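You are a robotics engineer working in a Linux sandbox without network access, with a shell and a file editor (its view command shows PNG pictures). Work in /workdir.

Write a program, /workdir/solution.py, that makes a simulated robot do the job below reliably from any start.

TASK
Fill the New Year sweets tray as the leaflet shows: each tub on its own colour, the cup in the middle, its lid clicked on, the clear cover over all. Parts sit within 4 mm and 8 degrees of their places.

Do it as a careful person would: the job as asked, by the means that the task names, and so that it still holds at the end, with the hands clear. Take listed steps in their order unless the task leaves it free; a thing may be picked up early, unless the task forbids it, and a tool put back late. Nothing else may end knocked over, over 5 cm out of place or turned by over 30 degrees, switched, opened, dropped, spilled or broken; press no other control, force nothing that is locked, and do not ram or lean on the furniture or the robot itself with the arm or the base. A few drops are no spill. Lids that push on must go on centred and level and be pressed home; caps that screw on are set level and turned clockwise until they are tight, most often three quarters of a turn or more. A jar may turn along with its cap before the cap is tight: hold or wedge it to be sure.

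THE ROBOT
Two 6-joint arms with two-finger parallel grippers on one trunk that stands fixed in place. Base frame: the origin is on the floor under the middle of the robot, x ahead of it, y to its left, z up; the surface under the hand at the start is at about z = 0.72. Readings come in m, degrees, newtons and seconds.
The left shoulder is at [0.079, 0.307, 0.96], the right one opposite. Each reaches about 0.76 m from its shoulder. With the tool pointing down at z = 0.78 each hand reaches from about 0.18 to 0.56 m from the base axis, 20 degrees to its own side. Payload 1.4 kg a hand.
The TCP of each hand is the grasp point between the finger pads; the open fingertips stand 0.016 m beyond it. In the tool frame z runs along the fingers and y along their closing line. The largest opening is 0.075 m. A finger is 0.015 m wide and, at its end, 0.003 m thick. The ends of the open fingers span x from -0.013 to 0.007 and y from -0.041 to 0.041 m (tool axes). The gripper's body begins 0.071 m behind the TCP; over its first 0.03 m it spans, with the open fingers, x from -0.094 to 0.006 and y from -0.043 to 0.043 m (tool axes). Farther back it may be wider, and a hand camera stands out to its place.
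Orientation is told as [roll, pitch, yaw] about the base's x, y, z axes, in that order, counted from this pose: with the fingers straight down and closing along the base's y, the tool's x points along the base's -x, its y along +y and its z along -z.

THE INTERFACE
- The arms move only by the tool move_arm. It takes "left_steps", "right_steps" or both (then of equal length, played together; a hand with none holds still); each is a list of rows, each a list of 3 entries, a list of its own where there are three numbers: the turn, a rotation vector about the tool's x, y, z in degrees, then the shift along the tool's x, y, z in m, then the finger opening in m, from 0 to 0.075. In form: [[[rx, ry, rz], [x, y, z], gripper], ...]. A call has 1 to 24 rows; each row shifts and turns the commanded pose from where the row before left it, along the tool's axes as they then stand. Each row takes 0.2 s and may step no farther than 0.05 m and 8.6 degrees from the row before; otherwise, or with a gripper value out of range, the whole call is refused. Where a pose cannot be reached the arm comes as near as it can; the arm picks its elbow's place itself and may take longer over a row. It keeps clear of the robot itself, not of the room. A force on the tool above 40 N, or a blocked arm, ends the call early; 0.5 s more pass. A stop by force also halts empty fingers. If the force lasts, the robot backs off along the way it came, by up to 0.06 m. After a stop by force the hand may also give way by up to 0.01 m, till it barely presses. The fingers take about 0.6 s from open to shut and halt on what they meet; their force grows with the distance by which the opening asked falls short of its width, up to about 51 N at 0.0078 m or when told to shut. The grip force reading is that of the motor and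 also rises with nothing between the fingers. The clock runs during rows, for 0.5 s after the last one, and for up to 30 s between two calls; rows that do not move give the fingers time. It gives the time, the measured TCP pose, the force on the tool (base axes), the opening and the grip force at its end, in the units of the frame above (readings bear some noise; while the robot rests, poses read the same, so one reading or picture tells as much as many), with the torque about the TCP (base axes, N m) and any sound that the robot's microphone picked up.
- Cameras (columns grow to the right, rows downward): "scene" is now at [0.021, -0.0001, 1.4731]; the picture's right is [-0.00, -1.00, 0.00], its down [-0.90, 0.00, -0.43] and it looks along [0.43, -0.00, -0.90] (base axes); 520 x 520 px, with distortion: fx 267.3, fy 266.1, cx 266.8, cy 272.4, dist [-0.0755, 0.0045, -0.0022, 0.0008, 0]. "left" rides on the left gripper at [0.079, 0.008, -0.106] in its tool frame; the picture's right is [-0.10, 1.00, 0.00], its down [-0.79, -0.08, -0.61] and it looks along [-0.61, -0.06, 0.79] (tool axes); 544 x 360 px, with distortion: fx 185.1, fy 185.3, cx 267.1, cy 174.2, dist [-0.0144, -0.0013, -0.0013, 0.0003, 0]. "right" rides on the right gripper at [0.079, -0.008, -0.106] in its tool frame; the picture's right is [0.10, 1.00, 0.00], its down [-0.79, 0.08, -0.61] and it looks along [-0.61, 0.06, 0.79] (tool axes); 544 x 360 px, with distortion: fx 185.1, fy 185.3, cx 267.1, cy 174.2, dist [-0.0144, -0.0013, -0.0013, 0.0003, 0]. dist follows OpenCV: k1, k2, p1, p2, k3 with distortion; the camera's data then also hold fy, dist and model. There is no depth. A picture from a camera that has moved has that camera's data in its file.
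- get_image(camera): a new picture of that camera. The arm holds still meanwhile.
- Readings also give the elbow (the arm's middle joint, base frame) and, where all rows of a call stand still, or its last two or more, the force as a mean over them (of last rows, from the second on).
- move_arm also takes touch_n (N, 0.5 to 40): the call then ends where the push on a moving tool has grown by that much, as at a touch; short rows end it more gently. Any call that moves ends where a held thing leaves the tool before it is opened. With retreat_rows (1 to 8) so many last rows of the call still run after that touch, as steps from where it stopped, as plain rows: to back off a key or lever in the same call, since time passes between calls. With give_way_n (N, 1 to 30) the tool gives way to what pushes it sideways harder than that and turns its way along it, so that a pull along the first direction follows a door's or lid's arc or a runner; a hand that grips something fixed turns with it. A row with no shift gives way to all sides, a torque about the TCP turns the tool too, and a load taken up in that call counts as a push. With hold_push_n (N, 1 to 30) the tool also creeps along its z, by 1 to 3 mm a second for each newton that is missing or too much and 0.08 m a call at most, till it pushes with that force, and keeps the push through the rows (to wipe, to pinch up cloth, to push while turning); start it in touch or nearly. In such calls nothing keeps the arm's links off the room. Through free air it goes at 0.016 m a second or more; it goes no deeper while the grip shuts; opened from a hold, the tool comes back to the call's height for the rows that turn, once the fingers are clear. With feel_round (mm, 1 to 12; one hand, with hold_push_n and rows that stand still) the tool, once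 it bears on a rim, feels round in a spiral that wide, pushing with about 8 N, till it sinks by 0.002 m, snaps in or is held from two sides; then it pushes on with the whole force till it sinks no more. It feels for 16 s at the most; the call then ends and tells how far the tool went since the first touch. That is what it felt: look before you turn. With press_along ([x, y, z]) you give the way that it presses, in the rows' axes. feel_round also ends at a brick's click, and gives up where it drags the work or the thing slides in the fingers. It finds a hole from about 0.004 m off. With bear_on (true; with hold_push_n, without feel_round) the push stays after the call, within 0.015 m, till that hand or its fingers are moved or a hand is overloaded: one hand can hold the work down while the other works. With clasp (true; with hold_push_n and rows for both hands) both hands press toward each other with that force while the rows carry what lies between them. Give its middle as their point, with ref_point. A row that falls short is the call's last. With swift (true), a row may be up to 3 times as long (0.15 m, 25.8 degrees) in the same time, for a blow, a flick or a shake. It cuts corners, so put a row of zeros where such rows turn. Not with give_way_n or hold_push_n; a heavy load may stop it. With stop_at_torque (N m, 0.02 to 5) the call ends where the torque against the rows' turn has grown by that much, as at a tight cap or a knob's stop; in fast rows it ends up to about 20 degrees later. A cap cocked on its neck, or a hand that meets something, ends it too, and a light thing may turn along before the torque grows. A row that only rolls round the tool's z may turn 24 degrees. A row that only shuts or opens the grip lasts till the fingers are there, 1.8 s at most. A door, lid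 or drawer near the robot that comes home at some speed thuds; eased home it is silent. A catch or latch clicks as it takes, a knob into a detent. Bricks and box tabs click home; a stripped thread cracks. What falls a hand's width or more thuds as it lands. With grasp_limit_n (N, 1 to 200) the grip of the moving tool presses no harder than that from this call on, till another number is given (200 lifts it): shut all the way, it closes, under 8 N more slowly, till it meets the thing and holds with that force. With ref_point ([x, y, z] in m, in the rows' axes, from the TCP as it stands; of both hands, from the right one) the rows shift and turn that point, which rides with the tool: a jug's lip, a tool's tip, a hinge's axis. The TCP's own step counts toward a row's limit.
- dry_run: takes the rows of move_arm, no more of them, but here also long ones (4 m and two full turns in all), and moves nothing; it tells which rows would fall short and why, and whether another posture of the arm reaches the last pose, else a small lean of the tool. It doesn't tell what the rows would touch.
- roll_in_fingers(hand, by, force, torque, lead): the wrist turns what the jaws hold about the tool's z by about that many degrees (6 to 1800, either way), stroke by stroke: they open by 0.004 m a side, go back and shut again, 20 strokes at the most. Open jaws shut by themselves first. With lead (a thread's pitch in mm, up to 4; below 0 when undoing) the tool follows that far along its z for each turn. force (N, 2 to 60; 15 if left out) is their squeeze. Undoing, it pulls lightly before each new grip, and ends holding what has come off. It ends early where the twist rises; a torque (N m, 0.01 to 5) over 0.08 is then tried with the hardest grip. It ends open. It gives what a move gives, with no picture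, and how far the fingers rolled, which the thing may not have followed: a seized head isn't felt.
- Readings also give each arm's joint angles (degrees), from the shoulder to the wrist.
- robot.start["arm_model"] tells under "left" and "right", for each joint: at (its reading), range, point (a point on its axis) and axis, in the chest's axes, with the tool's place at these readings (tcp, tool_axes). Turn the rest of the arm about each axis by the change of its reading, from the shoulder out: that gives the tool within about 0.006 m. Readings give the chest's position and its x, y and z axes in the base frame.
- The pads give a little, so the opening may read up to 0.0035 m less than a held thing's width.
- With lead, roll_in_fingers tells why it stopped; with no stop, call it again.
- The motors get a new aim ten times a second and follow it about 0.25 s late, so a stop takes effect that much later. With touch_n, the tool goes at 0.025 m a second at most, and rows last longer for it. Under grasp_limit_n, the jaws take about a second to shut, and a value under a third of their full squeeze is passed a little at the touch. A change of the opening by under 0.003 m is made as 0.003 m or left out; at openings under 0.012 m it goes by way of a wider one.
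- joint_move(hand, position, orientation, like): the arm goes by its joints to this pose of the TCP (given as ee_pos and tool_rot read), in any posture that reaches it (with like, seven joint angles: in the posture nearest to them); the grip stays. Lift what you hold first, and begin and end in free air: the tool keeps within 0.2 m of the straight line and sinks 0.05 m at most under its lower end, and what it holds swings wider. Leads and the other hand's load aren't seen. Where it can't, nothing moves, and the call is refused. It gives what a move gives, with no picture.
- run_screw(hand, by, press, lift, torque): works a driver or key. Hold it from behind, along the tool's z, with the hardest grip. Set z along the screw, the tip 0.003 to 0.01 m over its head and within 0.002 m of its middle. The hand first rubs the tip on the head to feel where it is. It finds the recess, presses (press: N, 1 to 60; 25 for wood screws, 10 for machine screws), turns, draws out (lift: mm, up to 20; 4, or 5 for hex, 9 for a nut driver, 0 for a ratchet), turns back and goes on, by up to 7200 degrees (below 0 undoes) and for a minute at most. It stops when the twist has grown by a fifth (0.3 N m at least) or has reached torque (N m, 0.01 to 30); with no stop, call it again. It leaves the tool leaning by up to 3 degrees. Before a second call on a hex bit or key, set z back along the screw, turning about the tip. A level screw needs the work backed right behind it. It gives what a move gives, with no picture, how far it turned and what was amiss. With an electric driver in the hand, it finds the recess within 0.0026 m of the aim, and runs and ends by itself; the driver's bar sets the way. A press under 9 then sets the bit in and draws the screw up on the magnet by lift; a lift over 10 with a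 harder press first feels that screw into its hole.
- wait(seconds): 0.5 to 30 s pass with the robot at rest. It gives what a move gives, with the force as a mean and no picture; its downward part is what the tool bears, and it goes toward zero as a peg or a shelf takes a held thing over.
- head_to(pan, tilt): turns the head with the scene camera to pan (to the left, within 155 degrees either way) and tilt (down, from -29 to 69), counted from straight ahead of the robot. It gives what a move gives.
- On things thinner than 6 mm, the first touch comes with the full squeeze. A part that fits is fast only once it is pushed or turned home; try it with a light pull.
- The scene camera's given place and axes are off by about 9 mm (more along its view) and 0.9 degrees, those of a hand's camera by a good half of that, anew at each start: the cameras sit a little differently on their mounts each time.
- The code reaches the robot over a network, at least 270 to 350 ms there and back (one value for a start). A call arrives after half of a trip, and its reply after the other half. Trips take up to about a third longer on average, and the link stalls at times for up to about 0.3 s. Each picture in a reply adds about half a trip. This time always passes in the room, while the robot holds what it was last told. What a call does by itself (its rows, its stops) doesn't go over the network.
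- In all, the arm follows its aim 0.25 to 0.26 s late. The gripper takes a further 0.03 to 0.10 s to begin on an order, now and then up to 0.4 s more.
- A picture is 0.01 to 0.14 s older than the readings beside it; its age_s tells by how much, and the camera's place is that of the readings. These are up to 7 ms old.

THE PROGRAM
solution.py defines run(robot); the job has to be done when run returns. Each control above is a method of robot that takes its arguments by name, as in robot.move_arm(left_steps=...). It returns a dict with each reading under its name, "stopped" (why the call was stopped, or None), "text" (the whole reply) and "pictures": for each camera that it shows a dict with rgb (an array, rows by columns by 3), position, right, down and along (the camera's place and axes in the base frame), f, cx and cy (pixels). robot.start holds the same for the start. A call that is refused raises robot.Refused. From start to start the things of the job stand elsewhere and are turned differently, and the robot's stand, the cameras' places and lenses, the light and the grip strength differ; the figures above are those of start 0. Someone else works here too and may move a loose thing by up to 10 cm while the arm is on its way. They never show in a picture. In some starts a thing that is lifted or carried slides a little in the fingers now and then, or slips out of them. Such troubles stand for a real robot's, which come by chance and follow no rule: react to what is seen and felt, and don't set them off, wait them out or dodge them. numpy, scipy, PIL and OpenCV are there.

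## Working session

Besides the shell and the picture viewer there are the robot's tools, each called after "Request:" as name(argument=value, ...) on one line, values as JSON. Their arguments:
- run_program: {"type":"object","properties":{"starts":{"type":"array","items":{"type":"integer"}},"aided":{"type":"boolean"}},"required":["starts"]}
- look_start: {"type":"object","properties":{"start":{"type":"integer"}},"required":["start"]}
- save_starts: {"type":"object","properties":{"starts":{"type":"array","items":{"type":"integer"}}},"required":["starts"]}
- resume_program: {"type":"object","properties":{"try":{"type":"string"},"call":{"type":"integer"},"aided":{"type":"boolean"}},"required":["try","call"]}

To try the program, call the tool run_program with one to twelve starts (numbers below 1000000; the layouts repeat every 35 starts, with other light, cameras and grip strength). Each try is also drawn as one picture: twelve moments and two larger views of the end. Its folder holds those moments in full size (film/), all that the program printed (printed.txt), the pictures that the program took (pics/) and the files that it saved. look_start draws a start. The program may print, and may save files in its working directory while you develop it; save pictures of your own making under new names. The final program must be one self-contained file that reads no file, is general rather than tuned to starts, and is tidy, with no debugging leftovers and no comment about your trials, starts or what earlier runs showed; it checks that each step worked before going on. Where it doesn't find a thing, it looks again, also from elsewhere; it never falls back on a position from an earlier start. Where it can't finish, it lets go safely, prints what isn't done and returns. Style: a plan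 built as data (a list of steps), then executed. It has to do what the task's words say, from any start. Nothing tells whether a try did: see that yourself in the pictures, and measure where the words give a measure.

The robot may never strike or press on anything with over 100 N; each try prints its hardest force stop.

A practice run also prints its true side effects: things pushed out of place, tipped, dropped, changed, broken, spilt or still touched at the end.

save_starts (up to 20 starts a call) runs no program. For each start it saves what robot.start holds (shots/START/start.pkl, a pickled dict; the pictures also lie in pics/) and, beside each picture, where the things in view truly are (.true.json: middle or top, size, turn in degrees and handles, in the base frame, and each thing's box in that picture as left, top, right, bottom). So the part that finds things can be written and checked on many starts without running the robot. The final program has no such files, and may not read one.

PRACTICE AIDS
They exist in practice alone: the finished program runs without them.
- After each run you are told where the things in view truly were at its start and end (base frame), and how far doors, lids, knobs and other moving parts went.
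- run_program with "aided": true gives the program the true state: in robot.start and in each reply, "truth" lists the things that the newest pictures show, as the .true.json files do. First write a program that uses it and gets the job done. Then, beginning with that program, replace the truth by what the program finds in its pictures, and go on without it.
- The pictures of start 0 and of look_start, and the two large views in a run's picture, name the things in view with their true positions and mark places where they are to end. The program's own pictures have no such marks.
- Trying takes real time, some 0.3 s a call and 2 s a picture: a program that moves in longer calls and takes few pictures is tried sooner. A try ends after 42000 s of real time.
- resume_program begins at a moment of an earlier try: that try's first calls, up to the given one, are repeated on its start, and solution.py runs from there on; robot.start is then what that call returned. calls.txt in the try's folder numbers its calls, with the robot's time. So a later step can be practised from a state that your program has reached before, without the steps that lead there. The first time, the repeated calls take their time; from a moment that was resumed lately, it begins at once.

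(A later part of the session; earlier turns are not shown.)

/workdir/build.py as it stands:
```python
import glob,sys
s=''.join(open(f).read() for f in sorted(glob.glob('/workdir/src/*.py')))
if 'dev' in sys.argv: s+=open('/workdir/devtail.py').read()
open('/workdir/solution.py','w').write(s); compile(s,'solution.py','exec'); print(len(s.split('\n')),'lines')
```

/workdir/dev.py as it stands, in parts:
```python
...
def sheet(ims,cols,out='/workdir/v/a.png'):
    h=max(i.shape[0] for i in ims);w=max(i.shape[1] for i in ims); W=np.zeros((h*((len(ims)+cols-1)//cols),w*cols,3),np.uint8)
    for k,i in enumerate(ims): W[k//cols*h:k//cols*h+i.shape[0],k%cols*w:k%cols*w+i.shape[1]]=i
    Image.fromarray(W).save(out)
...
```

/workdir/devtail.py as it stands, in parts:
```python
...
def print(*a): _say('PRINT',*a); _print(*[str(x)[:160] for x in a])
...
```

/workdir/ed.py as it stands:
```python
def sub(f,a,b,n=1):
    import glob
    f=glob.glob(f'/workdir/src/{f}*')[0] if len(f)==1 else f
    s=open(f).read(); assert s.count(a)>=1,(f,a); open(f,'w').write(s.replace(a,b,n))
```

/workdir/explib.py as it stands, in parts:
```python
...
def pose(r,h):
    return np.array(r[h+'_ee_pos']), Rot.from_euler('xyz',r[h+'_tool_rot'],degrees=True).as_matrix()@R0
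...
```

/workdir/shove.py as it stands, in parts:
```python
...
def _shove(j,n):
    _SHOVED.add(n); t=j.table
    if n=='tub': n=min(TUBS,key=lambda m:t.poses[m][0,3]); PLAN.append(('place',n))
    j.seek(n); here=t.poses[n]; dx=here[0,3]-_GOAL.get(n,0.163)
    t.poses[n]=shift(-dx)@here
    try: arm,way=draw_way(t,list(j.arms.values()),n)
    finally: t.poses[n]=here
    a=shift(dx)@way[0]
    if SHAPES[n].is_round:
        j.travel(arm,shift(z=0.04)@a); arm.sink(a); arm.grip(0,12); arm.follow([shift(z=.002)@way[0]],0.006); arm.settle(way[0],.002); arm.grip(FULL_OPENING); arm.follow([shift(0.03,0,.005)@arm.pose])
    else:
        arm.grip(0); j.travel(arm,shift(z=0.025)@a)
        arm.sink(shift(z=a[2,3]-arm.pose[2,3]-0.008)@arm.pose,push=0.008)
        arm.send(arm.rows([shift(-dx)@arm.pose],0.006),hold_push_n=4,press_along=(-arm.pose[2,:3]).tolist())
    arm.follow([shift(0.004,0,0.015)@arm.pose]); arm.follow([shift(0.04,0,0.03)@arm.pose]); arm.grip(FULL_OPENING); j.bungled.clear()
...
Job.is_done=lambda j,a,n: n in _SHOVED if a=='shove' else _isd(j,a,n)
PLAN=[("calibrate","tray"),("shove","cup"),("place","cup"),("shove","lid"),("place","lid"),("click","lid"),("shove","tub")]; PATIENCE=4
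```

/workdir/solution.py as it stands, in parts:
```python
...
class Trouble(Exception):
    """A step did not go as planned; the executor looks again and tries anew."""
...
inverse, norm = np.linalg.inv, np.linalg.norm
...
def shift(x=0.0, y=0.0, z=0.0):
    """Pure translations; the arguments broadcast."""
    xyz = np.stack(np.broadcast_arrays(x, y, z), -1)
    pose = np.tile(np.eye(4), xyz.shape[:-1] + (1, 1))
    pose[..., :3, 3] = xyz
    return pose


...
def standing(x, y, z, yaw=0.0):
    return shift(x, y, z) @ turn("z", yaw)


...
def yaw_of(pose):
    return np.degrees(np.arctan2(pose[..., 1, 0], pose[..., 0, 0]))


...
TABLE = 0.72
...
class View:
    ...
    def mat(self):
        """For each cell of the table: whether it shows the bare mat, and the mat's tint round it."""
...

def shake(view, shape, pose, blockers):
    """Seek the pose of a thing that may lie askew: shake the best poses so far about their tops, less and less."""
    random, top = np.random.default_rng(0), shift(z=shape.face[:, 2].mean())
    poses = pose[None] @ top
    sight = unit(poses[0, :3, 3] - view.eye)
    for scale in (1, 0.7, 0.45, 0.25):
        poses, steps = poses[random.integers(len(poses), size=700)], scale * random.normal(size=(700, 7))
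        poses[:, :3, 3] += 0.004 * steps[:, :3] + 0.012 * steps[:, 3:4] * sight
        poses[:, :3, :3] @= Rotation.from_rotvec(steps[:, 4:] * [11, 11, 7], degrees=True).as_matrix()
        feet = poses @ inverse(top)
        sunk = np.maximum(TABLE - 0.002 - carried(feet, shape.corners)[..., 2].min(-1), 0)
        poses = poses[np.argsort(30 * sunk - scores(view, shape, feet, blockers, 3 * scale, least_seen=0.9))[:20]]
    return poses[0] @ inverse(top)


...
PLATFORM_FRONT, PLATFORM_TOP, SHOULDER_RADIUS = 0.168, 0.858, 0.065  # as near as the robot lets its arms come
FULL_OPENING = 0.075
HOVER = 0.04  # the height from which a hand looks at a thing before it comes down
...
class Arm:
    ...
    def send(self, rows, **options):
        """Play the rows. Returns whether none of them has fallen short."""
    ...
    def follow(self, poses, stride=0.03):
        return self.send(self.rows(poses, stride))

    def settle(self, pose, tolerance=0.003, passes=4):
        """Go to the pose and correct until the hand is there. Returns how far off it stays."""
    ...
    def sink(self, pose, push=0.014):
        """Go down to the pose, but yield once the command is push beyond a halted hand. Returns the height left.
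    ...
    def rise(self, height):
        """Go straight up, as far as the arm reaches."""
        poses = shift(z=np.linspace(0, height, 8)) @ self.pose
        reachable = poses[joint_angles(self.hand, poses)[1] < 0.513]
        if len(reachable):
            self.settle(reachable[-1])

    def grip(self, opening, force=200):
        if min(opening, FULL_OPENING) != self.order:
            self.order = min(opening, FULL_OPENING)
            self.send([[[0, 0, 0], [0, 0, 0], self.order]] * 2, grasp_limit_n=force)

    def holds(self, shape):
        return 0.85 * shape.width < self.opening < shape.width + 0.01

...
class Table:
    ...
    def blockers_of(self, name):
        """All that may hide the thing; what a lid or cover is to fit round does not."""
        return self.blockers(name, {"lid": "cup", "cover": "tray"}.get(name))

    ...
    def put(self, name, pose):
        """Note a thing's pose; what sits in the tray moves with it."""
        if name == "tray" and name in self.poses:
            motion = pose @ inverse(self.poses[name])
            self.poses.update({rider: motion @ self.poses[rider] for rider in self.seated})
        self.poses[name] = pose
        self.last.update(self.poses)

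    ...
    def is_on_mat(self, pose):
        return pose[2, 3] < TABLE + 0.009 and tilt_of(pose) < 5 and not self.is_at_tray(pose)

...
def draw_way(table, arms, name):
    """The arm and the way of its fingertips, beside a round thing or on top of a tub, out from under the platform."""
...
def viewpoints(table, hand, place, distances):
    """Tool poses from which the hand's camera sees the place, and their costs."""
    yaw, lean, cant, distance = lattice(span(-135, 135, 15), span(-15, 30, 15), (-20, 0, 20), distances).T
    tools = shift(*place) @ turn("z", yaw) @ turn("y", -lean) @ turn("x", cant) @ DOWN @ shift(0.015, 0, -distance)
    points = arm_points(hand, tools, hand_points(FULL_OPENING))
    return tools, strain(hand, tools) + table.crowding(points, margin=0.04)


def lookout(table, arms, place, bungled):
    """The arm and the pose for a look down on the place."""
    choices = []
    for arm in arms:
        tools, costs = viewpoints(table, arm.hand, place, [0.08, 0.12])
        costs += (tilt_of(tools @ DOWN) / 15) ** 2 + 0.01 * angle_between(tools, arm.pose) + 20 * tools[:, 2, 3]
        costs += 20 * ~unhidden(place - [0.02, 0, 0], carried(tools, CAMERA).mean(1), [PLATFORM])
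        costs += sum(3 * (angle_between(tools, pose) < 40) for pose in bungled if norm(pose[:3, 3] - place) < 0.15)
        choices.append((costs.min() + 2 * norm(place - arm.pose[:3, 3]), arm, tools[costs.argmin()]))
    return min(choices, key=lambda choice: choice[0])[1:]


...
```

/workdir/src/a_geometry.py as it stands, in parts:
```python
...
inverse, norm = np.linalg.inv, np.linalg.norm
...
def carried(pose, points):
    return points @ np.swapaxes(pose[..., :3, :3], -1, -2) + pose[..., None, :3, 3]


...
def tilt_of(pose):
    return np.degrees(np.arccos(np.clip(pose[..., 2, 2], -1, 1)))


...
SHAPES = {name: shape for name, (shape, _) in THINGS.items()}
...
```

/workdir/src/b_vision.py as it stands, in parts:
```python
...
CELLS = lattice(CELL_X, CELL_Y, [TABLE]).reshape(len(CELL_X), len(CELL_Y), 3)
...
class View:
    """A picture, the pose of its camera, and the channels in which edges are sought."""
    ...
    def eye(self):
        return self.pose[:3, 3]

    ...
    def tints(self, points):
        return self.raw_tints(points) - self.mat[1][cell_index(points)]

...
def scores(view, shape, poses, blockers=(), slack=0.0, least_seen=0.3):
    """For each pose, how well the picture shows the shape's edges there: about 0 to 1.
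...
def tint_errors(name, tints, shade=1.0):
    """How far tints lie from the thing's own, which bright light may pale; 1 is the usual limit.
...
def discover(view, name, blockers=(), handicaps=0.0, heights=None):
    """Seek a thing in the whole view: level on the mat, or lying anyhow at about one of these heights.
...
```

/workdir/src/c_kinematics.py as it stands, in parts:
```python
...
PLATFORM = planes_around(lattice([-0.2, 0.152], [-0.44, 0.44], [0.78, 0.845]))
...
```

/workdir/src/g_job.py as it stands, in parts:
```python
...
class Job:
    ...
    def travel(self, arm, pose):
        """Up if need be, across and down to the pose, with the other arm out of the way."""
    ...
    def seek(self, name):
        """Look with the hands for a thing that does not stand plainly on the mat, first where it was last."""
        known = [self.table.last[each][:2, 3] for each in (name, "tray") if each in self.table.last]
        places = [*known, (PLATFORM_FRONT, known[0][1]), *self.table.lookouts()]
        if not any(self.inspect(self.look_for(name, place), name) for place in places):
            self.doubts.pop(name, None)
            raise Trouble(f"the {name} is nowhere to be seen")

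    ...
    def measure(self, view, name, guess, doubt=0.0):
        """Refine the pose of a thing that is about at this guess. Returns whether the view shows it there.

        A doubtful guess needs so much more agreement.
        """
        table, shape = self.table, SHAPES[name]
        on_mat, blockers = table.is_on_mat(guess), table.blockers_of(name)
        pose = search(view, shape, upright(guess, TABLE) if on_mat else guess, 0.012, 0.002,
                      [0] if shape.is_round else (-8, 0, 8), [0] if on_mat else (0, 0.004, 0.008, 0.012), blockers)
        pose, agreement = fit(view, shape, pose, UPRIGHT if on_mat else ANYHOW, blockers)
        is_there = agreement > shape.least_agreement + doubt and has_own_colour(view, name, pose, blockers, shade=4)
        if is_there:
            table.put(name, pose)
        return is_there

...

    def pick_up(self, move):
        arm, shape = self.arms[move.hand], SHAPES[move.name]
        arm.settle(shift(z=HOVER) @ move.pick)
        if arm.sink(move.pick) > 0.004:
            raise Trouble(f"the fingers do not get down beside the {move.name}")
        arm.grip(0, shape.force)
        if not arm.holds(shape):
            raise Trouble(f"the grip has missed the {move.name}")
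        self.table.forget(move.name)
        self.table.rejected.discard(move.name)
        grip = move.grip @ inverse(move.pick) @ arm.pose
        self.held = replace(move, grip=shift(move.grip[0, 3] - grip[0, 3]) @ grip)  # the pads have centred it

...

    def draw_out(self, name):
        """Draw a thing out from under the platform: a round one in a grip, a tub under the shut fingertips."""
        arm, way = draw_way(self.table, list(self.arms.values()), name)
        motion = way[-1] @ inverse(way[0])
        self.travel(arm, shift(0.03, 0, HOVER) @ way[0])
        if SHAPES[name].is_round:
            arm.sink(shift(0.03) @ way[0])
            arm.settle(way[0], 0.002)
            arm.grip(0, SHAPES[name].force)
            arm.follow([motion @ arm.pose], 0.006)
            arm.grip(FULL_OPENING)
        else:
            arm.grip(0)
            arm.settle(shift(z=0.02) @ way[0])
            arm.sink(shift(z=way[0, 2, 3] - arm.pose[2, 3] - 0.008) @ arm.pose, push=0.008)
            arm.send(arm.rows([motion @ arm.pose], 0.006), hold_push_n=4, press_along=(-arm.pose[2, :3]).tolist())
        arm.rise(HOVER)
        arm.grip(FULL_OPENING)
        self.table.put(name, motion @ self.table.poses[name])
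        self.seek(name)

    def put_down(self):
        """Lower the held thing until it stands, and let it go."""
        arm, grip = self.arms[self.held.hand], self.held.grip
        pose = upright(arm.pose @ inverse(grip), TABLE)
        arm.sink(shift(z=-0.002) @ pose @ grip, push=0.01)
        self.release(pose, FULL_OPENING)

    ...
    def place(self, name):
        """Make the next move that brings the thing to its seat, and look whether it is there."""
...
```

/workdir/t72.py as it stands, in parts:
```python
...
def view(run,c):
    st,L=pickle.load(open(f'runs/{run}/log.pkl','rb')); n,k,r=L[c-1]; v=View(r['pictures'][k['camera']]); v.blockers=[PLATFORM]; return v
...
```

```bash
cd /workdir && cat > tr.py <<'EOF'
import pickle,sys,numpy as np
st,L=pickle.load(open(f'runs/{sys.argv[1]}/log.pkl','rb')); h=sys.argv[2]
for i in range(int(sys.argv[3]),int(sys.argv[4])+1):
    n,k,r=L[i-1]
    if n!='move_arm': continue
    rows=k.get(h+'_steps')
    if rows: print(i,len(rows),(np.array(r[h+'_ee_pos'])*1e3).round().tolist(),np.round(r[h+'_tool_rot']).tolist(),'F',np.round(r[h+'_contact_force']).tolist(),'op',r[h+'_opening'],'q',np.round(r[h+'_joint angles']).astype(int).tolist(),'STOP'*bool(r['stopped']),'SHORT'*any('out of reach' in a for a in r))
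EOF
grep -v "would fall short" runs/034_start3/log.txt | grep -E "^\[2[3-6]" | cut -c1-170; python tr.py 034_start3 left 244 268; echo; python tr.py 034_start21 left 204 216
```

```text
[23]  cal ag 0.99 worst 1.3 err [-0.2, -0.1, 0.5] yaw -0.5 tilt 0.0/0 true [0.469, 0.094, 0.729] -93.0
[26]  cal ag 0.83 worst 1.3 err [0.7, -0.2, 0.5] yaw -0.4 tilt 0.0/0 true [0.469, 0.094, 0.729] -93.0
[231]  look_for lid [450.0, 100.0]
[231]  measure lid False 0.0 err [81.3, -6.1, 0.3] yaw 0.0 tilt 0.0/0 true [0.167, 0.081, 0.725] -53.0 
[231]  discover lid None
[234]  look_for lid [450.0, 300.0]
[234]  measure lid False 0.0 err [81.3, -6.1, 0.3] yaw 0.0 tilt 0.0/0 true [0.167, 0.081, 0.725] -53.0 
[234]  discover lid None
[234] PRINT place lid: the lid is nowhere to be seen
[237]  discover lid None
[237] == survey t None cpu 138 seated 1 missing ['lid']
[240]  look_for lid [248.3, 74.9]
[240]  measure lid False 0.0 err [81.3, -6.1, 0.3] yaw 0.0 tilt 0.0/0 true [0.167, 0.081, 0.725] -53.0 
[240]  discover lid err [-6.5, -4.7, 6.1] yaw 0.0 tilt 22.0/0 true [0.167, 0.081, 0.725] -53.0
[240]  measure lid True 0.97 err [-7.2, -4.2, 2.6] yaw 0.0 tilt 18.0/0 true [0.167, 0.081, 0.725] -53.0 
[240] draw_out err [-7.2, -4.2, 2.6] yaw 0.0 tilt 18.0/0 true [0.167, 0.081, 0.725] -53.0
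[240] PRINT place lid: no hand reaches the lid under the platform
[244]  discover lid None
[244] == survey t None cpu 149 seated 1 missing ['lid']
[248]  look_for lid [161.5, 77.0]
[248]  measure lid True 0.79 err [-5.8, -0.5, 9.3] yaw 0.0 tilt 8.9/0 true [0.167, 0.081, 0.725] -53.0 
[248] draw_out err [-5.8, -0.5, 9.3] yaw 0.0 tilt 8.9/0 true [0.167, 0.081, 0.725] -53.0
[262]    sink [0.2, -0.2, 0.3, -0.1, -0.2, 0.1] [0.4, -0.2, 4.2]
[264]    !! {'stopped': 'stopped in row 1 (left hand): the force on the tool passed its limit at 40 N (the readings are from after the stop); the commanded pose is now th
[264] PRINT place lid: stopped in row 1 (left hand): the force on the tool passed its limit at 40 N (the readings are from after the stop); the commanded pose is now the 
246 24 [312.0, 196.0, 869.0] [-14.0, -22.0, -84.0] F [-1.0, 1.0, -1.0] op 0.0748 q [15, 13, 0, 116, 57, 65, -72]  
247 9 [242.0, 101.0, 847.0] [-19.0, -30.0, -134.0] F [-1.0, 1.0, -0.0] op 0.0748 q [40, 26, 0, 107, 71, 63, -105]  
250 3 [243.0, 102.0, 907.0] [-20.0, -30.0, -134.0] F [-0.0, 1.0, -2.0] op 0.0748 q [40, 22, 0, 99, 84, 63, -106]  
251 24 [204.0, 77.0, 911.0] [-2.0, 20.0, -11.0] F [-4.0, 2.0, 0.0] op 0.0748 q [44, 22, 0, 101, 73, 77, 32]  
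252 2 [195.0, 82.0, 910.0] [-1.0, 25.0, -0.0] F [2.0, -1.0, -0.0] op 0.0748 q [41, 21, 0, 104, 73, 73, 39]  
253 5 [195.0, 82.0, 782.0] [-1.0, 25.0, 0.0] F [-2.0, 0.0, 2.0] op 0.0748 q [41, 37, 0, 114, 48, 73, 39]  
254 1 [193.0, 84.0, 774.0] [-0.0, 26.0, 1.0] F [-1.0, -0.0, 0.0] op 0.0748 q [41, 39, 0, 114, 46, 73, 39]  
255 1 [194.0, 84.0, 768.0] [-0.0, 26.0, 1.0] F [-0.0, 1.0, -0.0] op 0.0748 q [41, 40, 0, 114, 45, 73, 39]  
256 1 [193.0, 84.0, 762.0] [-0.0, 26.0, 1.0] F [-1.0, 2.0, 1.0] op 0.0748 q [41, 41, 0, 114, 44, 73, 39]  
257 1 [195.0, 83.0, 757.0] [-1.0, 25.0, 0.0] F [-1.0, 1.0, 1.0] op 0.0748 q [41, 41, 0, 114, 43, 73, 39]  
258 1 [195.0, 84.0, 754.0] [-1.0, 25.0, 0.0] F [-1.0, 0.0, 1.0] op 0.0748 q [41, 42, 0, 114, 42, 73, 38]  
259 1 [195.0, 84.0, 750.0] [-1.0, 25.0, 0.0] F [-2.0, 2.0, 2.0] op 0.0748 q [41, 43, 0, 114, 42, 73, 39]  
260 1 [195.0, 84.0, 746.0] [-1.0, 25.0, 0.0] F [1.0, 1.0, -0.0] op 0.0748 q [41, 44, 0, 114, 41, 73, 39]  
261 1 [194.0, 85.0, 742.0] [-1.0, 25.0, 0.0] F [0.0, 0.0, 1.0] op 0.0748 q [41, 44, 0, 114, 41, 73, 39]  
262 1 [195.0, 84.0, 740.0] [-1.0, 25.0, 1.0] F [0.0, -0.0, 4.0] op 0.0748 q [41, 44, 0, 114, 40, 73, 39]  
263 2 [181.0, 77.0, 741.0] [-2.0, 22.0, 0.0] F [7.0, 1.0, 8.0] op 0.0748 q [44, 41, 0, 119, 35, 73, 42]  
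264 1 [176.0, 79.0, 741.0] [-2.0, 23.0, -0.0] F [-0.0, 0.0, 1.0] op 0.0748 q [44, 41, 0, 120, 35, 73, 42] STOP 
265 2 [175.0, 80.0, 778.0] [-1.0, 24.0, 0.0] F [-1.0, 3.0, -2.0] op 0.0748 q [44, 34, 0, 120, 42, 73, 42]  

205 8 [272.0, 44.0, 791.0] [0.0, 30.0, 7.0] F [-4.0, 3.0, 1.0] op 0.0751 q [36, 53, 0, 84, 66, 70, 39]  
206 1 [274.0, 44.0, 791.0] [-0.0, 31.0, 6.0] F [-2.0, 0.0, 0.0] op 0.0751 q [36, 53, 0, 84, 67, 70, 38]  
207 1 [274.0, 45.0, 784.0] [0.0, 31.0, 7.0] F [0.0, -1.0, 0.0] op 0.0751 q [36, 54, 0, 84, 66, 70, 38]  
208 1 [275.0, 44.0, 779.0] [-0.0, 31.0, 6.0] F [-0.0, -2.0, 1.0] op 0.0751 q [36, 55, 0, 84, 65, 70, 38]  
209 1 [275.0, 44.0, 779.0] [-0.0, 31.0, 6.0] F [-1.0, 0.0, 3.0] op 0.0751 q [36, 55, 0, 84, 65, 70, 38]  
210 1 [276.0, 44.0, 778.0] [-0.0, 30.0, 7.0] F [1.0, -1.0, 8.0] op 0.0748 q [36, 55, 0, 84, 64, 70, 38]  
211 1 [276.0, 44.0, 778.0] [-0.0, 30.0, 7.0] F [-1.0, -2.0, 8.0] op 0.0748 q [36, 55, 0, 84, 64, 70, 38]  
212 2 [274.0, 51.0, 778.0] [2.0, 30.0, 8.0] F [-1.0, 1.0, 9.0] op 0.0 q [35, 55, 0, 84, 65, 71, 38]  
213 18 [196.0, 33.0, 747.0] [-3.0, 27.0, 6.0] F [9.0, 4.0, 11.0] op 0.0 q [45, 47, 0, 108, 41, 67, 48]  
214 1 [169.0, 34.0, 749.0] [-2.0, 30.0, 5.0] F [0.0, 0.0, -0.0] op 0.0 q [48, 46, 0, 110, 41, 66, 49] STOP 
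215 2 [168.0, 34.0, 787.0] [-1.0, 30.0, 5.0] F [1.0, -1.0, -2.0] op 0.0 q [48, 40, 0, 110, 48, 66, 49]  
216 2 [169.0, 34.0, 789.0] [-1.0, 30.0, 5.0] F [-1.0, -0.0, -1.0] op 0.0745 q [48, 40, 0, 110, 48, 66, 49]  
```

```bash
cd /workdir && cat > t74.py <<'EOF'
import dev,re
from dev import *
_m=merit
def mm(view,name,pose,blockers=()):
    r=_m(view,name,pose,blockers); T=view.tints(carried(pose,SHAPES[name].face)); t=np.median(T,0)
    if pose[0,3]<.22: print('   cand',pose[:3,3].round(3),'tilt',tilt_of(pose).round(),'merit',round(r,2),'score',scores(view,SHAPES[name],pose[None],blockers,least_seen=.55).round(2),'tint',t.round(2),tint_errors(name,t).round(2),T[:,2].std().round(2))
    return r
dev.merit=mm; ims=[]
for run in ('034_start15','034_start3'):
  st,L=pickle.load(open(f'runs/{run}/log.pkl','rb'))
  for l in open(f'runs/{run}/log.txt'):
    m=re.match(r'\[(\d+)\]  look_for lid \[168',l)
    if m:
        n,k,r=L[int(m[1])-1]; v=View(r['pictures'][k['camera']]); v.blockers=[PLATFORM]; ims.append(v.picture['rgb'])
        tcp=L[int(m[1])-2][2][k['camera']+'_ee_pos']; print(run,m[1],v.eye.round(3),tcp)
        h=2*np.maximum(norm(CELLS[...,:2]-tcp[:2],axis=-1)-.1,0)
        p=discover(v,'lid',(),h,heights=(0,.02,.04)); print(' found',p is not None); p=discover(v,'lid',(),0*h,heights=(0,.02,.04)); print(' found w/o handicap',p is not None)
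sheet(ims[:2]+ims[-2:],2)
EOF
OMP_NUM_THREADS=1 timeout 550 python t74.py 2>&1 | cut -c1-140
```

```text
034_start15 210 [0.332 0.011 0.899] [0.2363, 0.0903, 0.8501]
   cand [0.167 0.129 0.719] tilt 2.0 merit 0.55 score [0.74] tint [ 0.28 -0.51 -1.36] 0.87 0.05
   cand [0.166 0.129 0.721] tilt 11.0 merit 0.57 score [0.76] tint [ 0.27 -0.48 -1.35] 0.88 0.05
   cand [0.168 0.128 0.722] tilt 11.0 merit 0.56 score [0.75] tint [ 0.28 -0.47 -1.35] 0.91 0.04
   cand [0.189 0.068 0.79 ] tilt 21.0 merit -0.08 score [0.38] tint [ 0.12 -0.11  0.36] 1.19 0.16
   cand [0.182 0.155 0.782] tilt 23.0 merit -0.09 score [0.34] tint [ 0.12 -0.12  0.24] 1.17 0.15
   cand [0.114 0.085 0.732] tilt 18.0 merit -0.05 score [0.29] tint [ 0.13 -0.11  0.35] 1.19 0.04
 found False
   cand [0.167 0.129 0.719] tilt 2.0 merit 0.55 score [0.74] tint [ 0.28 -0.51 -1.36] 0.87 0.05
   cand [0.166 0.129 0.721] tilt 11.0 merit 0.57 score [0.76] tint [ 0.27 -0.48 -1.35] 0.88 0.05
   cand [0.168 0.128 0.722] tilt 11.0 merit 0.56 score [0.75] tint [ 0.28 -0.47 -1.35] 0.91 0.04
   cand [0.112 0.326 0.74 ] tilt 31.0 merit -0.03 score [0.35] tint [ 0.21 -0.16 -0.61] 1.1 0.14
   cand [0.134 0.289 0.756] tilt 31.0 merit -0.11 score [0.3] tint [ 0.2  -0.15 -0.6 ] 1.11 0.16
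   cand [0.129 0.297 0.753] tilt 29.0 merit -0.11 score [0.36] tint [ 0.2  -0.15 -0.75] 1.14 0.2
   cand [0.127 0.215 0.74 ] tilt 16.0 merit -0.13 score [0.32] tint [ 0.12 -0.12  0.1 ] 1.16 0.17
 found w/o handicap False
034_start15 255 [0.335 0.01  0.9  ] [0.2392, 0.0901, 0.8514]
   cand [0.165 0.13  0.719] tilt 10.0 merit 0.47 score [0.72] tint [ 0.26 -0.43 -1.41] 0.95 0.07
   cand [0.168 0.128 0.72 ] tilt 3.0 merit 0.47 score [0.73] tint [ 0.28 -0.45 -1.4 ] 0.95 0.09
   cand [0.173 0.124 0.725] tilt 7.0 merit 0.47 score [0.71] tint [ 0.27 -0.46 -1.39] 0.92 0.08
   cand [0.183 0.071 0.787] tilt 17.0 merit -0.19 score [0.4] tint [ 0.12 -0.11  0.38] 1.2 0.3
   cand [0.144 0.08  0.75 ] tilt 26.0 merit -0.04 score [0.28] tint [ 0.12 -0.12  0.37] 1.19 0.02
 found False
   cand [0.165 0.13  0.719] tilt 10.0 merit 0.47 score [0.72] tint [ 0.26 -0.43 -1.41] 0.95 0.07
   cand [0.168 0.128 0.72 ] tilt 3.0 merit 0.47 score [0.73] tint [ 0.28 -0.45 -1.4 ] 0.95 0.09
   cand [0.173 0.124 0.725] tilt 7.0 merit 0.47 score [0.71] tint [ 0.27 -0.46 -1.39] 0.92 0.08
   cand [0.126 0.311 0.75 ] tilt 30.0 merit -0.07 score [0.3] tint [ 0.2  -0.17 -0.66] 1.09 0.13
   cand [0.118 0.324 0.744] tilt 31.0 merit 0.01 score [0.37] tint [ 0.2  -0.18 -0.59] 1.07 0.13
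   cand [0.115 0.328 0.742] tilt 30.0 merit -0.09 score [0.32] tint [ 0.2  -0.17 -0.66] 1.08 0.16
   cand [0.133 0.298 0.754] tilt 31.0 merit -0.09 score [0.29] tint [ 0.2  -0.16 -0.62] 1.09 0.14
 found w/o handicap False
034_start15 314 [0.327 0.256 0.893] [0.2323, 0.1737, 0.8499]
   cand [0.156 0.138 0.73 ] tilt 7.0 merit 0.47 score [0.75] tint [ 0.29 -0.64 -1.23] 0.75 0.21
   cand [0.159 0.141 0.73 ] tilt 0.0 merit 0.5 score [0.76] tint [ 0.32 -0.68 -1.15] 0.74 0.19
   cand [0.158 0.14  0.73 ] tilt 0.0 merit 0.5 score [0.76] tint [ 0.33 -0.67 -1.15] 0.75 0.19
   cand [0.104 0.179 0.734] tilt 33.0 merit 0.08 score [0.41] tint [ 0.13 -0.13  0.48] 1.19 0.04
 found False
   cand [0.156 0.138 0.73 ] tilt 7.0 merit 0.47 score [0.75] tint [ 0.29 -0.64 -1.23] 0.75 0.21
   cand [0.159 0.141 0.73 ] tilt 0.0 merit 0.5 score [0.76] tint [ 0.32 -0.68 -1.15] 0.74 0.19
   cand [0.158 0.14  0.73 ] tilt 0.0 merit 0.5 score [0.76] tint [ 0.33 -0.67 -1.15] 0.75 0.19
 found w/o handicap False
034_start15 362 [0.333 0.007 0.898] [0.2381, 0.0882, 0.8501]
   cand [0.171 0.126 0.723] tilt 4.0 merit 0.49 score [0.74] tint [ 0.29 -0.49 -1.37] 0.91 0.08
   cand [0.171 0.126 0.723] tilt 4.0 merit 0.52 score [0.74] tint [ 0.29 -0.49 -1.38] 0.91 0.07
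   cand [0.169 0.127 0.724] tilt 11.0 merit 0.51 score [0.74] tint [ 0.28 -0.47 -1.38] 0.92 0.07
   cand [0.197 0.069 0.797] tilt 22.0 merit -0.16 score [0.44] tint [ 0.12 -0.11  0.36] 1.2 0.3
   cand [0.132 0.084 0.736] tilt 36.0 merit 0.01 score [0.33] tint [ 0.12 -0.12  0.34] 1.19 0.03
   cand [0.145 0.193 0.754] tilt 18.0 merit -0.09 score [0.34] tint [ 0.12 -0.12  0.13] 1.17 0.15
 found False
   cand [0.171 0.126 0.723] tilt 4.0 merit 0.49 score [0.74] tint [ 0.29 -0.49 -1.37] 0.91 0.08
   cand [0.171 0.126 0.723] tilt 4.0 merit 0.52 score [0.74] tint [ 0.29 -0.49 -1.38] 0.91 0.07
   cand [0.169 0.127 0.724] tilt 11.0 merit 0.51 score [0.74] tint [ 0.28 -0.47 -1.38] 0.92 0.07
   cand [0.101 0.345 0.732] tilt 30.0 merit -0.03 score [0.35] tint [ 0.2  -0.18 -0.52] 1.05 0.15
   cand [0.122 0.307 0.748] tilt 29.0 merit -0.1 score [0.35] tint [ 0.19 -0.14 -0.59] 1.12 0.19
   cand [0.103 0.34  0.733] tilt 28.0 merit -0.04 score [0.36] tint [ 0.21 -0.17 -0.5 ] 1.06 0.17
   cand [0.114 0.228 0.73 ] tilt 14.0 merit -0.12 score [0.32] tint [ 0.12 -0.12  0.07] 1.16 0.16
 found w/o handicap False
034_start3 200 [0.363 0.153 0.891] [0.2499, 0.0986, 0.8489]
   cand [0.16  0.078 0.725] tilt 6.0 merit 0.49 score [0.73] tint [ 0.32 -0.53 -1.22] 0.86 0.11
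   cand [0.158 0.077 0.724] tilt 5.0 merit 0.51 score [0.73] tint [ 0.32 -0.57 -1.21] 0.82 0.11
   cand [0.163 0.079 0.728] tilt 7.0 merit 0.47 score [0.71] tint [ 0.32 -0.54 -1.23] 0.85 0.11
   cand [0.202 0.107 0.744] tilt 37.0 merit 0.0 score [0.37] tint [ 0.33 -0.67 -0.72] 0.59 0.36
   cand [ 0.142 -0.034  0.757] tilt 33.0 merit 0.1 score [0.53] tint [ 0.15 -0.16 -0.22] 1.06 0.19
 found False
   cand [0.16  0.078 0.725] tilt 6.0 merit 0.49 score [0.73] tint [ 0.32 -0.53 -1.22] 0.86 0.11
   cand [0.158 0.077 0.724] tilt 5.0 merit 0.51 score [0.73] tint [ 0.32 -0.57 -1.21] 0.82 0.11
   cand [0.163 0.079 0.728] tilt 7.0 merit 0.47 score [0.71] tint [ 0.32 -0.54 -1.23] 0.85 0.11
   cand [ 0.105 -0.278  0.737] tilt 31.0 merit 0.18 score [0.64] tint [ 0.1  -0.1   0.06] 1.21 0.15
   cand [ 0.15  -0.212  0.763] tilt 31.0 merit 0.17 score [0.62] tint [ 0.11 -0.11  0.04] 1.19 0.16
   cand [ 0.176 -0.188  0.754] tilt 24.0 merit -0.7 score [-0.01] tint [ 0.06 -0.14 -0.61] 1.21 0.39
   cand [ 0.154 -0.025  0.764] tilt 34.0 merit 0.01 score [0.44] tint [ 0.15 -0.16 -0.23] 1.07 0.19
 found w/o handicap False
```

View /workdir/v/a.png

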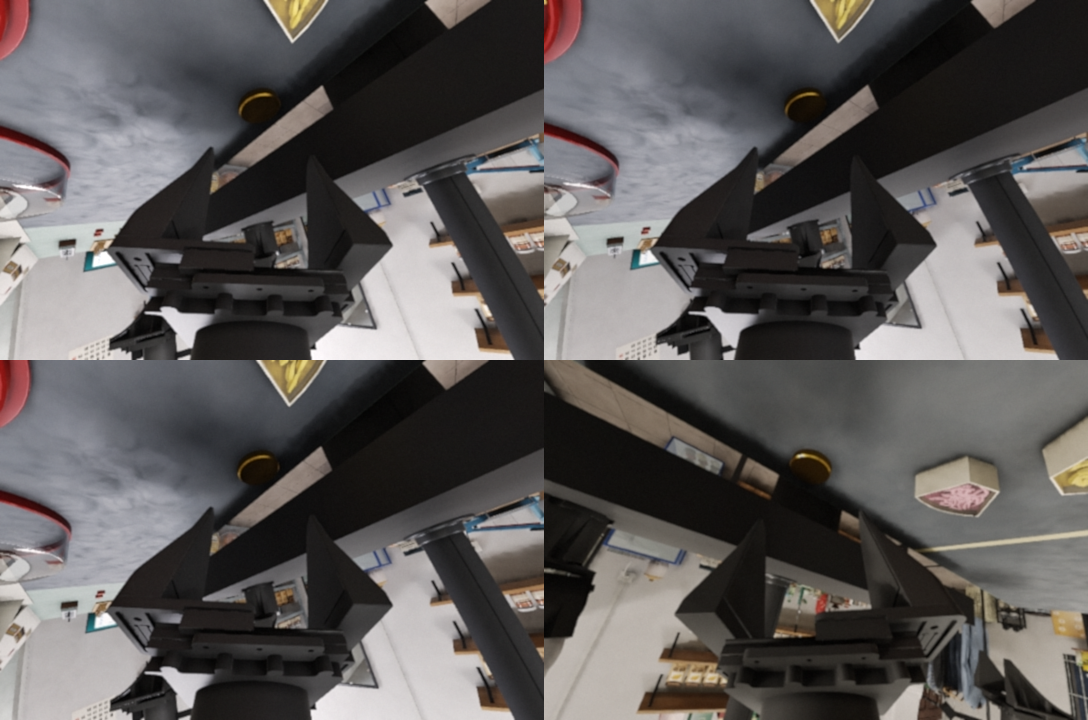

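```bash
cd /workdir && python - <<'EOF'
from ed import sub
sub('f','''    """The arm and the pose for a look down on the place."""
    choices = []
    for arm in arms:
        tools, costs = viewpoints(table, arm.hand, place, [0.08, 0.12])
''','''    """The arm and the pose for a look down on the place, from in front of the platform."""
    choices, aim = [], np.maximum(place, [PLATFORM_FRONT + 0.07, -1, 0])
    for arm in arms:
        tools, costs = viewpoints(table, arm.hand, aim, [0.08, 0.12])
''')
sub('f','norm(pose[:3, 3] - place) < 0.15)','norm(pose[:3, 3] - aim) < 0.15)')
sub('g','''        on_mat, blockers = table.is_on_mat(guess), table.blockers_of(name)
''','''        on_mat, blockers, level = table.is_on_mat(guess), table.blockers_of(name), grounded(view, shape, guess)
        if not on_mat and table.is_on_mat(level) and self.measure(view, name, level, doubt=0.2):
            return True
''')
sub('g','''        A doubtful guess needs so much more agreement.
''','''        Away from the tray it most likely stands on the mat. A doubtful guess needs so much more agreement.
''')
sub('b','''def shake(view, shape, pose, blockers):''','''def grounded(view, shape, pose):
    """The level pose on the mat that has its top on the same line of sight."""
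    sight = (pose @ shift(z=shape.height))[:3, 3] - view.eye
    x, y, _ = view.eye + sight * (TABLE + shape.height - view.eye[2]) / sight[2]
    return standing(x, y, TABLE, yaw_of(pose))


def shake(view, shape, pose, blockers):''')
s=open('src/g_job.py').read()
a=s.index('    def draw_out'); b=s.index('    def put_down')
s=s[:a]+'''    def draw_out(self, name):
        """Draw a thing out from under the platform: a round one in a grip, a tub under the shut fingertips."""
        shape, (arm, way) = SHAPES[name], draw_way(self.table, list(self.arms.values()), name)
        motion = way[-1] @ inverse(way[0])
        self.travel(arm, shift(0.03, 0, HOVER) @ way[0])
        arm.grip(FULL_OPENING if shape.is_round else 0)
        arm.settle(shift(z=0.015) @ way[0])
        if shape.is_round:
            self.seize(arm, name, way[0])
            arm.follow([shift(z=0.003) @ motion @ arm.pose], 0.006)
            arm.grip(FULL_OPENING)
        else:
            arm.sink(shift(z=way[0, 2, 3] - arm.pose[2, 3] - 0.008) @ arm.pose, push=0.008)
            arm.send(arm.rows([motion @ arm.pose], 0.006), hold_push_n=4, press_along=(-arm.pose[2, :3]).tolist())
        arm.rise(HOVER)
        arm.grip(FULL_OPENING)
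        self.table.put(name, motion @ self.table.poses[name])
        self.seek(name)

'''+s[b:]
open('src/g_job.py','w').write(s)
sub('g','''    def pick_up(self, move):
        arm, shape = self.arms[move.hand], SHAPES[move.name]
        arm.settle(shift(z=HOVER) @ move.pick)
        if arm.sink(move.pick) > 0.004:
            raise Trouble(f"the fingers do not get down beside the {move.name}")
        arm.grip(0, shape.force)
        if not arm.holds(shape):
            raise Trouble(f"the grip has missed the {move.name}")
''','''    def pick_up(self, move):
        arm = self.arms[move.hand]
        arm.settle(shift(z=HOVER) @ move.pick)
        arm.seize(move.name, move.pick)
''')
sub('g','self.seize(arm, name, way[0])','arm.seize(name, way[0])')
sub('d','''    def holds(self, shape):''','''    def seize(self, name, pose):
        """Come down to the pose and shut the fingers on the thing."""
        if self.sink(pose) > 0.004:
            raise Trouble(f"the fingers do not get down beside the {name}")
        self.grip(0, SHAPES[name].force)
        if not self.holds(SHAPES[name]):
            raise Trouble(f"the grip has missed the {name}")

    def holds(self, shape):''')
s=open('shove.py').read()
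s=s.replace("arm.sink(a); arm.grip(0,12); arm.follow([shift(z=.002)@way[0]],0.006); arm.settle(way[0],.002);","arm.seize(n,a); arm.follow([shift(z=.008)@a,shift(z=.008)@way[0]],0.006); arm.sink(way[0]);")
s=s.replace("try: arm,way=draw_way(t,list(j.arms.values()),n)","try: arm,way=draw_way(t,[j.arms['right' if here[1,3]<0.06 else 'left']],n)").replace('PATIENCE=4','PATIENCE=5')
open('shove.py','w').write(s)
EOF
python build.py dev && cat shove.py >> solution.py; awk 'length>120' src/*.py; OMP_NUM_THREADS=1 timeout 300 python t70.py | grep -v "^  " | cut -c1-150 | tail -8
```

```text
1750 lines
[(0.205, np.float64(3.65)), (0.193, np.float64(2.57)), (0.18, np.float64(1.62)), (0.165, np.float64(0.8)), (0.15, np.float64(0.32)), (0.138, np.float6
-0.37 right [ 0.274 -0.345  0.879] [-20.  -0. -75.] cam [ 0.289 -0.252  0.987]
-0.3 right [ 0.274 -0.275  0.879] [-20.  -0. -75.] cam [ 0.289 -0.182  0.987]
-0.2 right [ 0.274 -0.175  0.879] [-20.  -0. -75.] cam [ 0.289 -0.082  0.987]
-0.1 right [ 0.281 -0.092  0.879] [-20.  15. -60.] cam [ 0.287 -0.025  1.005]
0 left [0.274 0.025 0.879] [-20.  -0. -75.] cam [0.289 0.118 0.987]
0.13 left [0.281 0.122 0.879] [20. 15. 60.] cam [0.287 0.055 1.005]
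0.25 left [0.274 0.225 0.879] [20. -0. 75.] cam [0.289 0.132 0.987]
```

Request:
run_program(starts=[3,21,15,56], aided=true)

```text
start 3: the program ran to its end; ended at 783 s after 432 calls; force stops 0; side effects: none; picture: runs/035_start3/film.png
truly, at the start (base frame, m): lacquer sweets tray middle [0.469, 0.094, 0.729], turned -93.0 degrees; candied kumquat tub middle [0.397, -0.212, 0.737], turned 9.0 degrees; coconut ribbon tub middle [0.286, -0.05, 0.737], turned -157.0 degrees; pumpkin seed tub middle [0.481, -0.079, 0.737], turned -3.0 degrees; candied ginger tub middle [0.376, -0.069, 0.737], turned 3.0 degrees; candied tamarind tub middle [0.559, -0.085, 0.737], turned 10.0 degrees; lotus seed tub middle [0.508, -0.202, 0.737], turned 88.0 degrees; melon seed cup middle [0.254, 0.174, 0.743], turned 79.0 degrees; clear tray cover middle [0.464, 0.328, 0.759], turned -91.0 degrees; gold cup lid middle [0.253, 0.081, 0.725], turned -53.0 degrees; small coffee glass middle [0.387, -0.41, 0.759], turned -90.0 degrees; small coffee glass middle [0.475, -0.415, 0.759], turned -90.0 degrees; blue phin cup middle [0.44, -0.33, 0.75], turned -90.0 degrees; coffee serving board middle [0.415, -0.62, 0.729], turned -90.0 degrees; red phin cup middle [0.535, -0.515, 0.75], turned -90.0 degrees; small coffee glass middle [0.563, -0.42, 0.759], turned -90.0 degrees
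truly, at the end (base frame, m): lacquer sweets tray middle [0.469, 0.095, 0.729], turned -93.0 degrees; candied kumquat tub middle [0.397, -0.212, 0.737], turned 9.0 degrees; coconut ribbon tub middle [0.52, 0.062, 0.744], turned -33.0 degrees; pumpkin seed tub middle [0.481, -0.079, 0.737], turned -3.0 degrees; candied ginger tub middle [0.376, -0.069, 0.737], turned 3.0 degrees; candied tamarind tub middle [0.559, -0.085, 0.737], turned 10.0 degrees; lotus seed tub middle [0.508, -0.202, 0.737], turned 88.0 degrees; melon seed cup middle [0.47, 0.095, 0.75], turned -99.0 degrees; clear tray cover middle [0.464, 0.328, 0.759], turned -91.0 degrees; gold cup lid middle [0.47, 0.095, 0.773], turned 145.0 degrees; small coffee glass middle [0.387, -0.41, 0.759], turned -90.0 degrees; coffee serving board middle [0.415, -0.62, 0.729], turned -90.0 degrees; small coffee glass middle [0.475, -0.415, 0.759], turned -90.0 degrees; blue phin cup middle [0.44, -0.33, 0.75], turned -90.0 degrees; red phin cup middle [0.535, -0.515, 0.75], turned -90.0 degrees; small coffee glass middle [0.563, -0.42, 0.759], turned -90.0 degrees
shove cup: the grip has missed the cup
place lid: the lid is nowhere to be seen

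start 21: the program ran to its end; ended at 600 s after 323 calls; force stops 0; side effects: none; picture: runs/035_start21/film.png
truly, at the start (base frame, m): lacquer sweets tray middle [0.451, -0.072, 0.729], turned -90.0 degrees; candied kumquat tub middle [0.259, -0.302, 0.737], turned 84.0 degrees; coconut ribbon tub middle [0.325, -0.464, 0.737], turned -32.0 degrees; pumpkin seed tub middle [0.41, -0.232, 0.737], turned 61.0 degrees; candied ginger tub middle [0.561, -0.374, 0.737], turned 178.0 degrees; candied tamarind tub middle [0.55, -0.253, 0.737], turned 3.0 degrees; lotus seed tub middle [0.446, -0.375, 0.737], turned 167.0 degrees; melon seed cup middle [0.283, -0.087, 0.743], turned -3.0 degrees; clear tray cover middle [0.427, 0.157, 0.759], turned -90.0 degrees; gold cup lid middle [0.271, 0.038, 0.725], turned -179.0 degrees; blue phin cup middle [0.44, -0.48, 0.75], turned -90.0 degrees; small coffee glass middle [0.387, -0.56, 0.759], turned -90.0 degrees; gold phin lid middle [0.545, -0.48, 0.737], turned -90.0 degrees; small coffee glass middle [0.475, -0.565, 0.759], turned -90.0 degrees
truly, at the end (base frame, m): lacquer sweets tray middle [0.451, -0.072, 0.729], turned -90.0 degrees; candied kumquat tub middle [0.177, -0.304, 0.737], turned 86.0 degrees; coconut ribbon tub middle [0.325, -0.464, 0.737], turned -32.0 degrees; pumpkin seed tub middle [0.41, -0.232, 0.737], turned 61.0 degrees; candied ginger tub middle [0.561, -0.374, 0.737], turned 178.0 degrees; candied tamarind tub middle [0.55, -0.253, 0.737], turned 3.0 degrees; lotus seed tub middle [0.446, -0.375, 0.737], turned 167.0 degrees; melon seed cup middle [0.45, -0.074, 0.75], turned 147.0 degrees; clear tray cover middle [0.429, 0.159, 0.759], turned -90.0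 degrees; gold cup lid middle [0.45, -0.074, 0.773], turned -33.0 degrees; small coffee glass middle [0.387, -0.56, 0.759], turned -90.0 degrees; blue phin cup middle [0.44, -0.48, 0.75], turned -90.0 degrees; brass clamp frame middle [0.183, 0.72, 0.732], turned -90.0 degrees; frame rest middle [0.183, 0.72, 0.725], turned -90.0 degrees; small coffee glass middle [0.475, -0.565, 0.759], turned -90.0 degrees; gold phin lid middle [0.545, -0.48, 0.737], turned -90.0 degrees
shove lid: the fingers do not get down beside the lid
place orange tub: no hand reaches the orange tub under the platform
place orange tub: no hand reaches the orange tub under the platform
place orange tub: no hand reaches the orange tub under the platform
place orange tub: no hand reaches the orange tub under the platform
place orange tub: no hand reaches the orange tub under the platform
not done: place orange tub

start 15: the program ran to its end; ended at 746 s after 277 calls; force stops 0; side effects: none; picture: runs/035_start15/film.png
truly, at the start (base frame, m): lacquer sweets tray middle [0.46, 0.13, 0.729], turned -90.0 degrees; candied kumquat tub middle [0.291, -0.161, 0.737], turned -23.0 degrees; coconut ribbon tub middle [0.389, -0.078, 0.737], turned -173.0 degrees; pumpkin seed tub middle [0.484, -0.045, 0.737], turned 0.0 degrees; candied ginger tub middle [0.247, 0.009, 0.737], turned -160.0 degrees; candied tamarind tub middle [0.567, -0.063, 0.737], turned 2.0 degrees; lotus seed tub middle [0.515, -0.169, 0.737], turned -19.0 degrees; melon seed cup middle [0.273, 0.248, 0.743], turned -71.0 degrees; clear tray cover middle [0.437, 0.374, 0.759], turned -89.0 degrees; gold cup lid middle [0.287, 0.13, 0.725], turned 129.0 degrees; small coffee glass middle [0.387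, -0.36, 0.759], turned -90.0 degrees; coffee serving board middle [0.415, -0.57, 0.729], turned -90.0 degrees; small coffee glass middle [0.475, -0.365, 0.759], turned -90.0 degrees; red phin cup middle [0.535, -0.465, 0.75], turned -90.0 degrees; blue phin cup middle [0.44, -0.28, 0.75], turned -90.0 degrees; small coffee glass middle [0.563, -0.37, 0.759], turned -90.0 degrees
truly, at the end (base frame, m): lacquer sweets tray middle [0.46, 0.13, 0.729], turned -90.0 degrees; candied kumquat tub middle [0.291, -0.161, 0.737], turned -23.0 degrees; coconut ribbon tub middle [0.389, -0.078, 0.737], turned -173.0 degrees; pumpkin seed tub middle [0.484, -0.045, 0.737], turned 0.0 degrees; candied ginger tub middle [0.247, 0.009, 0.737], turned -160.0 degrees; candied tamarind tub middle [0.567, -0.063, 0.737], turned 2.0 degrees; lotus seed tub middle [0.515, -0.169, 0.737], turned -19.0 degrees; melon seed cup middle [0.151, 0.248, 0.743], turned -72.0 degrees; clear tray cover middle [0.436, 0.372, 0.759], turned -88.0 degrees; gold cup lid middle [0.287, 0.13, 0.725], turned 129.0 degrees; small coffee glass middle [0.387, -0.36, 0.759], turned -90.0 degrees; coffee serving board middle [0.415, -0.57, 0.729], turned -90.0 degrees; small coffee glass middle [0.475, -0.365, 0.759], turned -90.0 degrees; blue phin cup middle [0.44, -0.28, 0.75], turned -90.0 degrees; red phin cup middle [0.535, -0.465, 0.75], turned -90.0 degrees; small coffee glass middle [0.563, -0.37, 0.759], turned -90.0 degrees
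place cup: the grip has missed the cup
place cup: the grip has missed the cup
place cup: the cup is nowhere to be seen
place cup: the grip has missed the cup
place cup: the cup is nowhere to be seen
not done: place cup
not done: shove lid
not done: place lid
not done: click lid
not done: shove tub

start 56: the program ran to its end; ended at 587 s after 316 calls; force stops 0; side effects: none; picture: runs/035_start56/film.png
truly, at the start (base frame, m): lacquer sweets tray middle [0.451, -0.072, 0.729], turned -90.0 degrees; candied kumquat tub middle [0.259, -0.302, 0.737], turned 84.0 degrees; coconut ribbon tub middle [0.325, -0.464, 0.737], turned -32.0 degrees; pumpkin seed tub middle [0.41, -0.232, 0.737], turned 61.0 degrees; candied ginger tub middle [0.561, -0.374, 0.737], turned 178.0 degrees; candied tamarind tub middle [0.55, -0.253, 0.737], turned 3.0 degrees; lotus seed tub middle [0.446, -0.375, 0.737], turned 167.0 degrees; melon seed cup middle [0.283, -0.087, 0.743], turned -3.0 degrees; clear tray cover middle [0.427, 0.157, 0.759], turned -90.0 degrees; gold cup lid middle [0.271, 0.038, 0.725], turned -179.0 degrees; mailer leaflet middle [0.516, 0.505, 0.853], turned 90.0 degrees; blue phin cup middle [0.44, -0.48, 0.75], turned -90.0 degrees; small coffee glass middle [0.387, -0.56, 0.759], turned -90.0 degrees; gold phin lid middle [0.545, -0.48, 0.737], turned -90.0 degrees; small coffee glass middle [0.475, -0.565, 0.759], turned -90.0 degrees
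truly, at the end (base frame, m): lacquer sweets tray middle [0.451, -0.072, 0.729], turned -90.0 degrees; candied kumquat tub middle [0.175, -0.304, 0.737], turned 84.0 degrees; coconut ribbon tub middle [0.325, -0.464, 0.737], turned -32.0 degrees; pumpkin seed tub middle [0.41, -0.232, 0.737], turned 61.0 degrees; candied ginger tub middle [0.561, -0.374, 0.737], turned 178.0 degrees; candied tamarind tub middle [0.55, -0.253, 0.737], turned 3.0 degrees; lotus seed tub middle [0.446, -0.375, 0.737], turned 167.0 degrees; melon seed cup middle [0.45, -0.073, 0.75], turned 137.0 degrees; clear tray cover middle [0.428, 0.158, 0.759], turned -90.0 degrees; gold cup lid middle [0.45, -0.073, 0.773], turned -40.0 degrees; small coffee glass middle [0.387, -0.56, 0.759], turned -90.0 degrees; blue phin cup middle [0.44, -0.48, 0.75], turned -90.0 degrees; brass clamp frame middle [0.183, 0.72, 0.732], turned -90.0 degrees; frame rest middle [0.183, 0.72, 0.725], turned -90.0 degrees; small coffee glass middle [0.475, -0.565, 0.759], turned -90.0 degrees; gold phin lid middle [0.545, -0.48, 0.737], turned -90.0 degrees
shove lid: the fingers do not get down beside the lid
place orange tub: no hand reaches the orange tub under the platform
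place orange tub: no hand reaches the orange tub under the platform
place orange tub: no hand reaches the orange tub under the platform
place orange tub: no hand reaches the orange tub under the platform
place orange tub: no hand reaches the orange tub under the platform
not done: place orange tub
```

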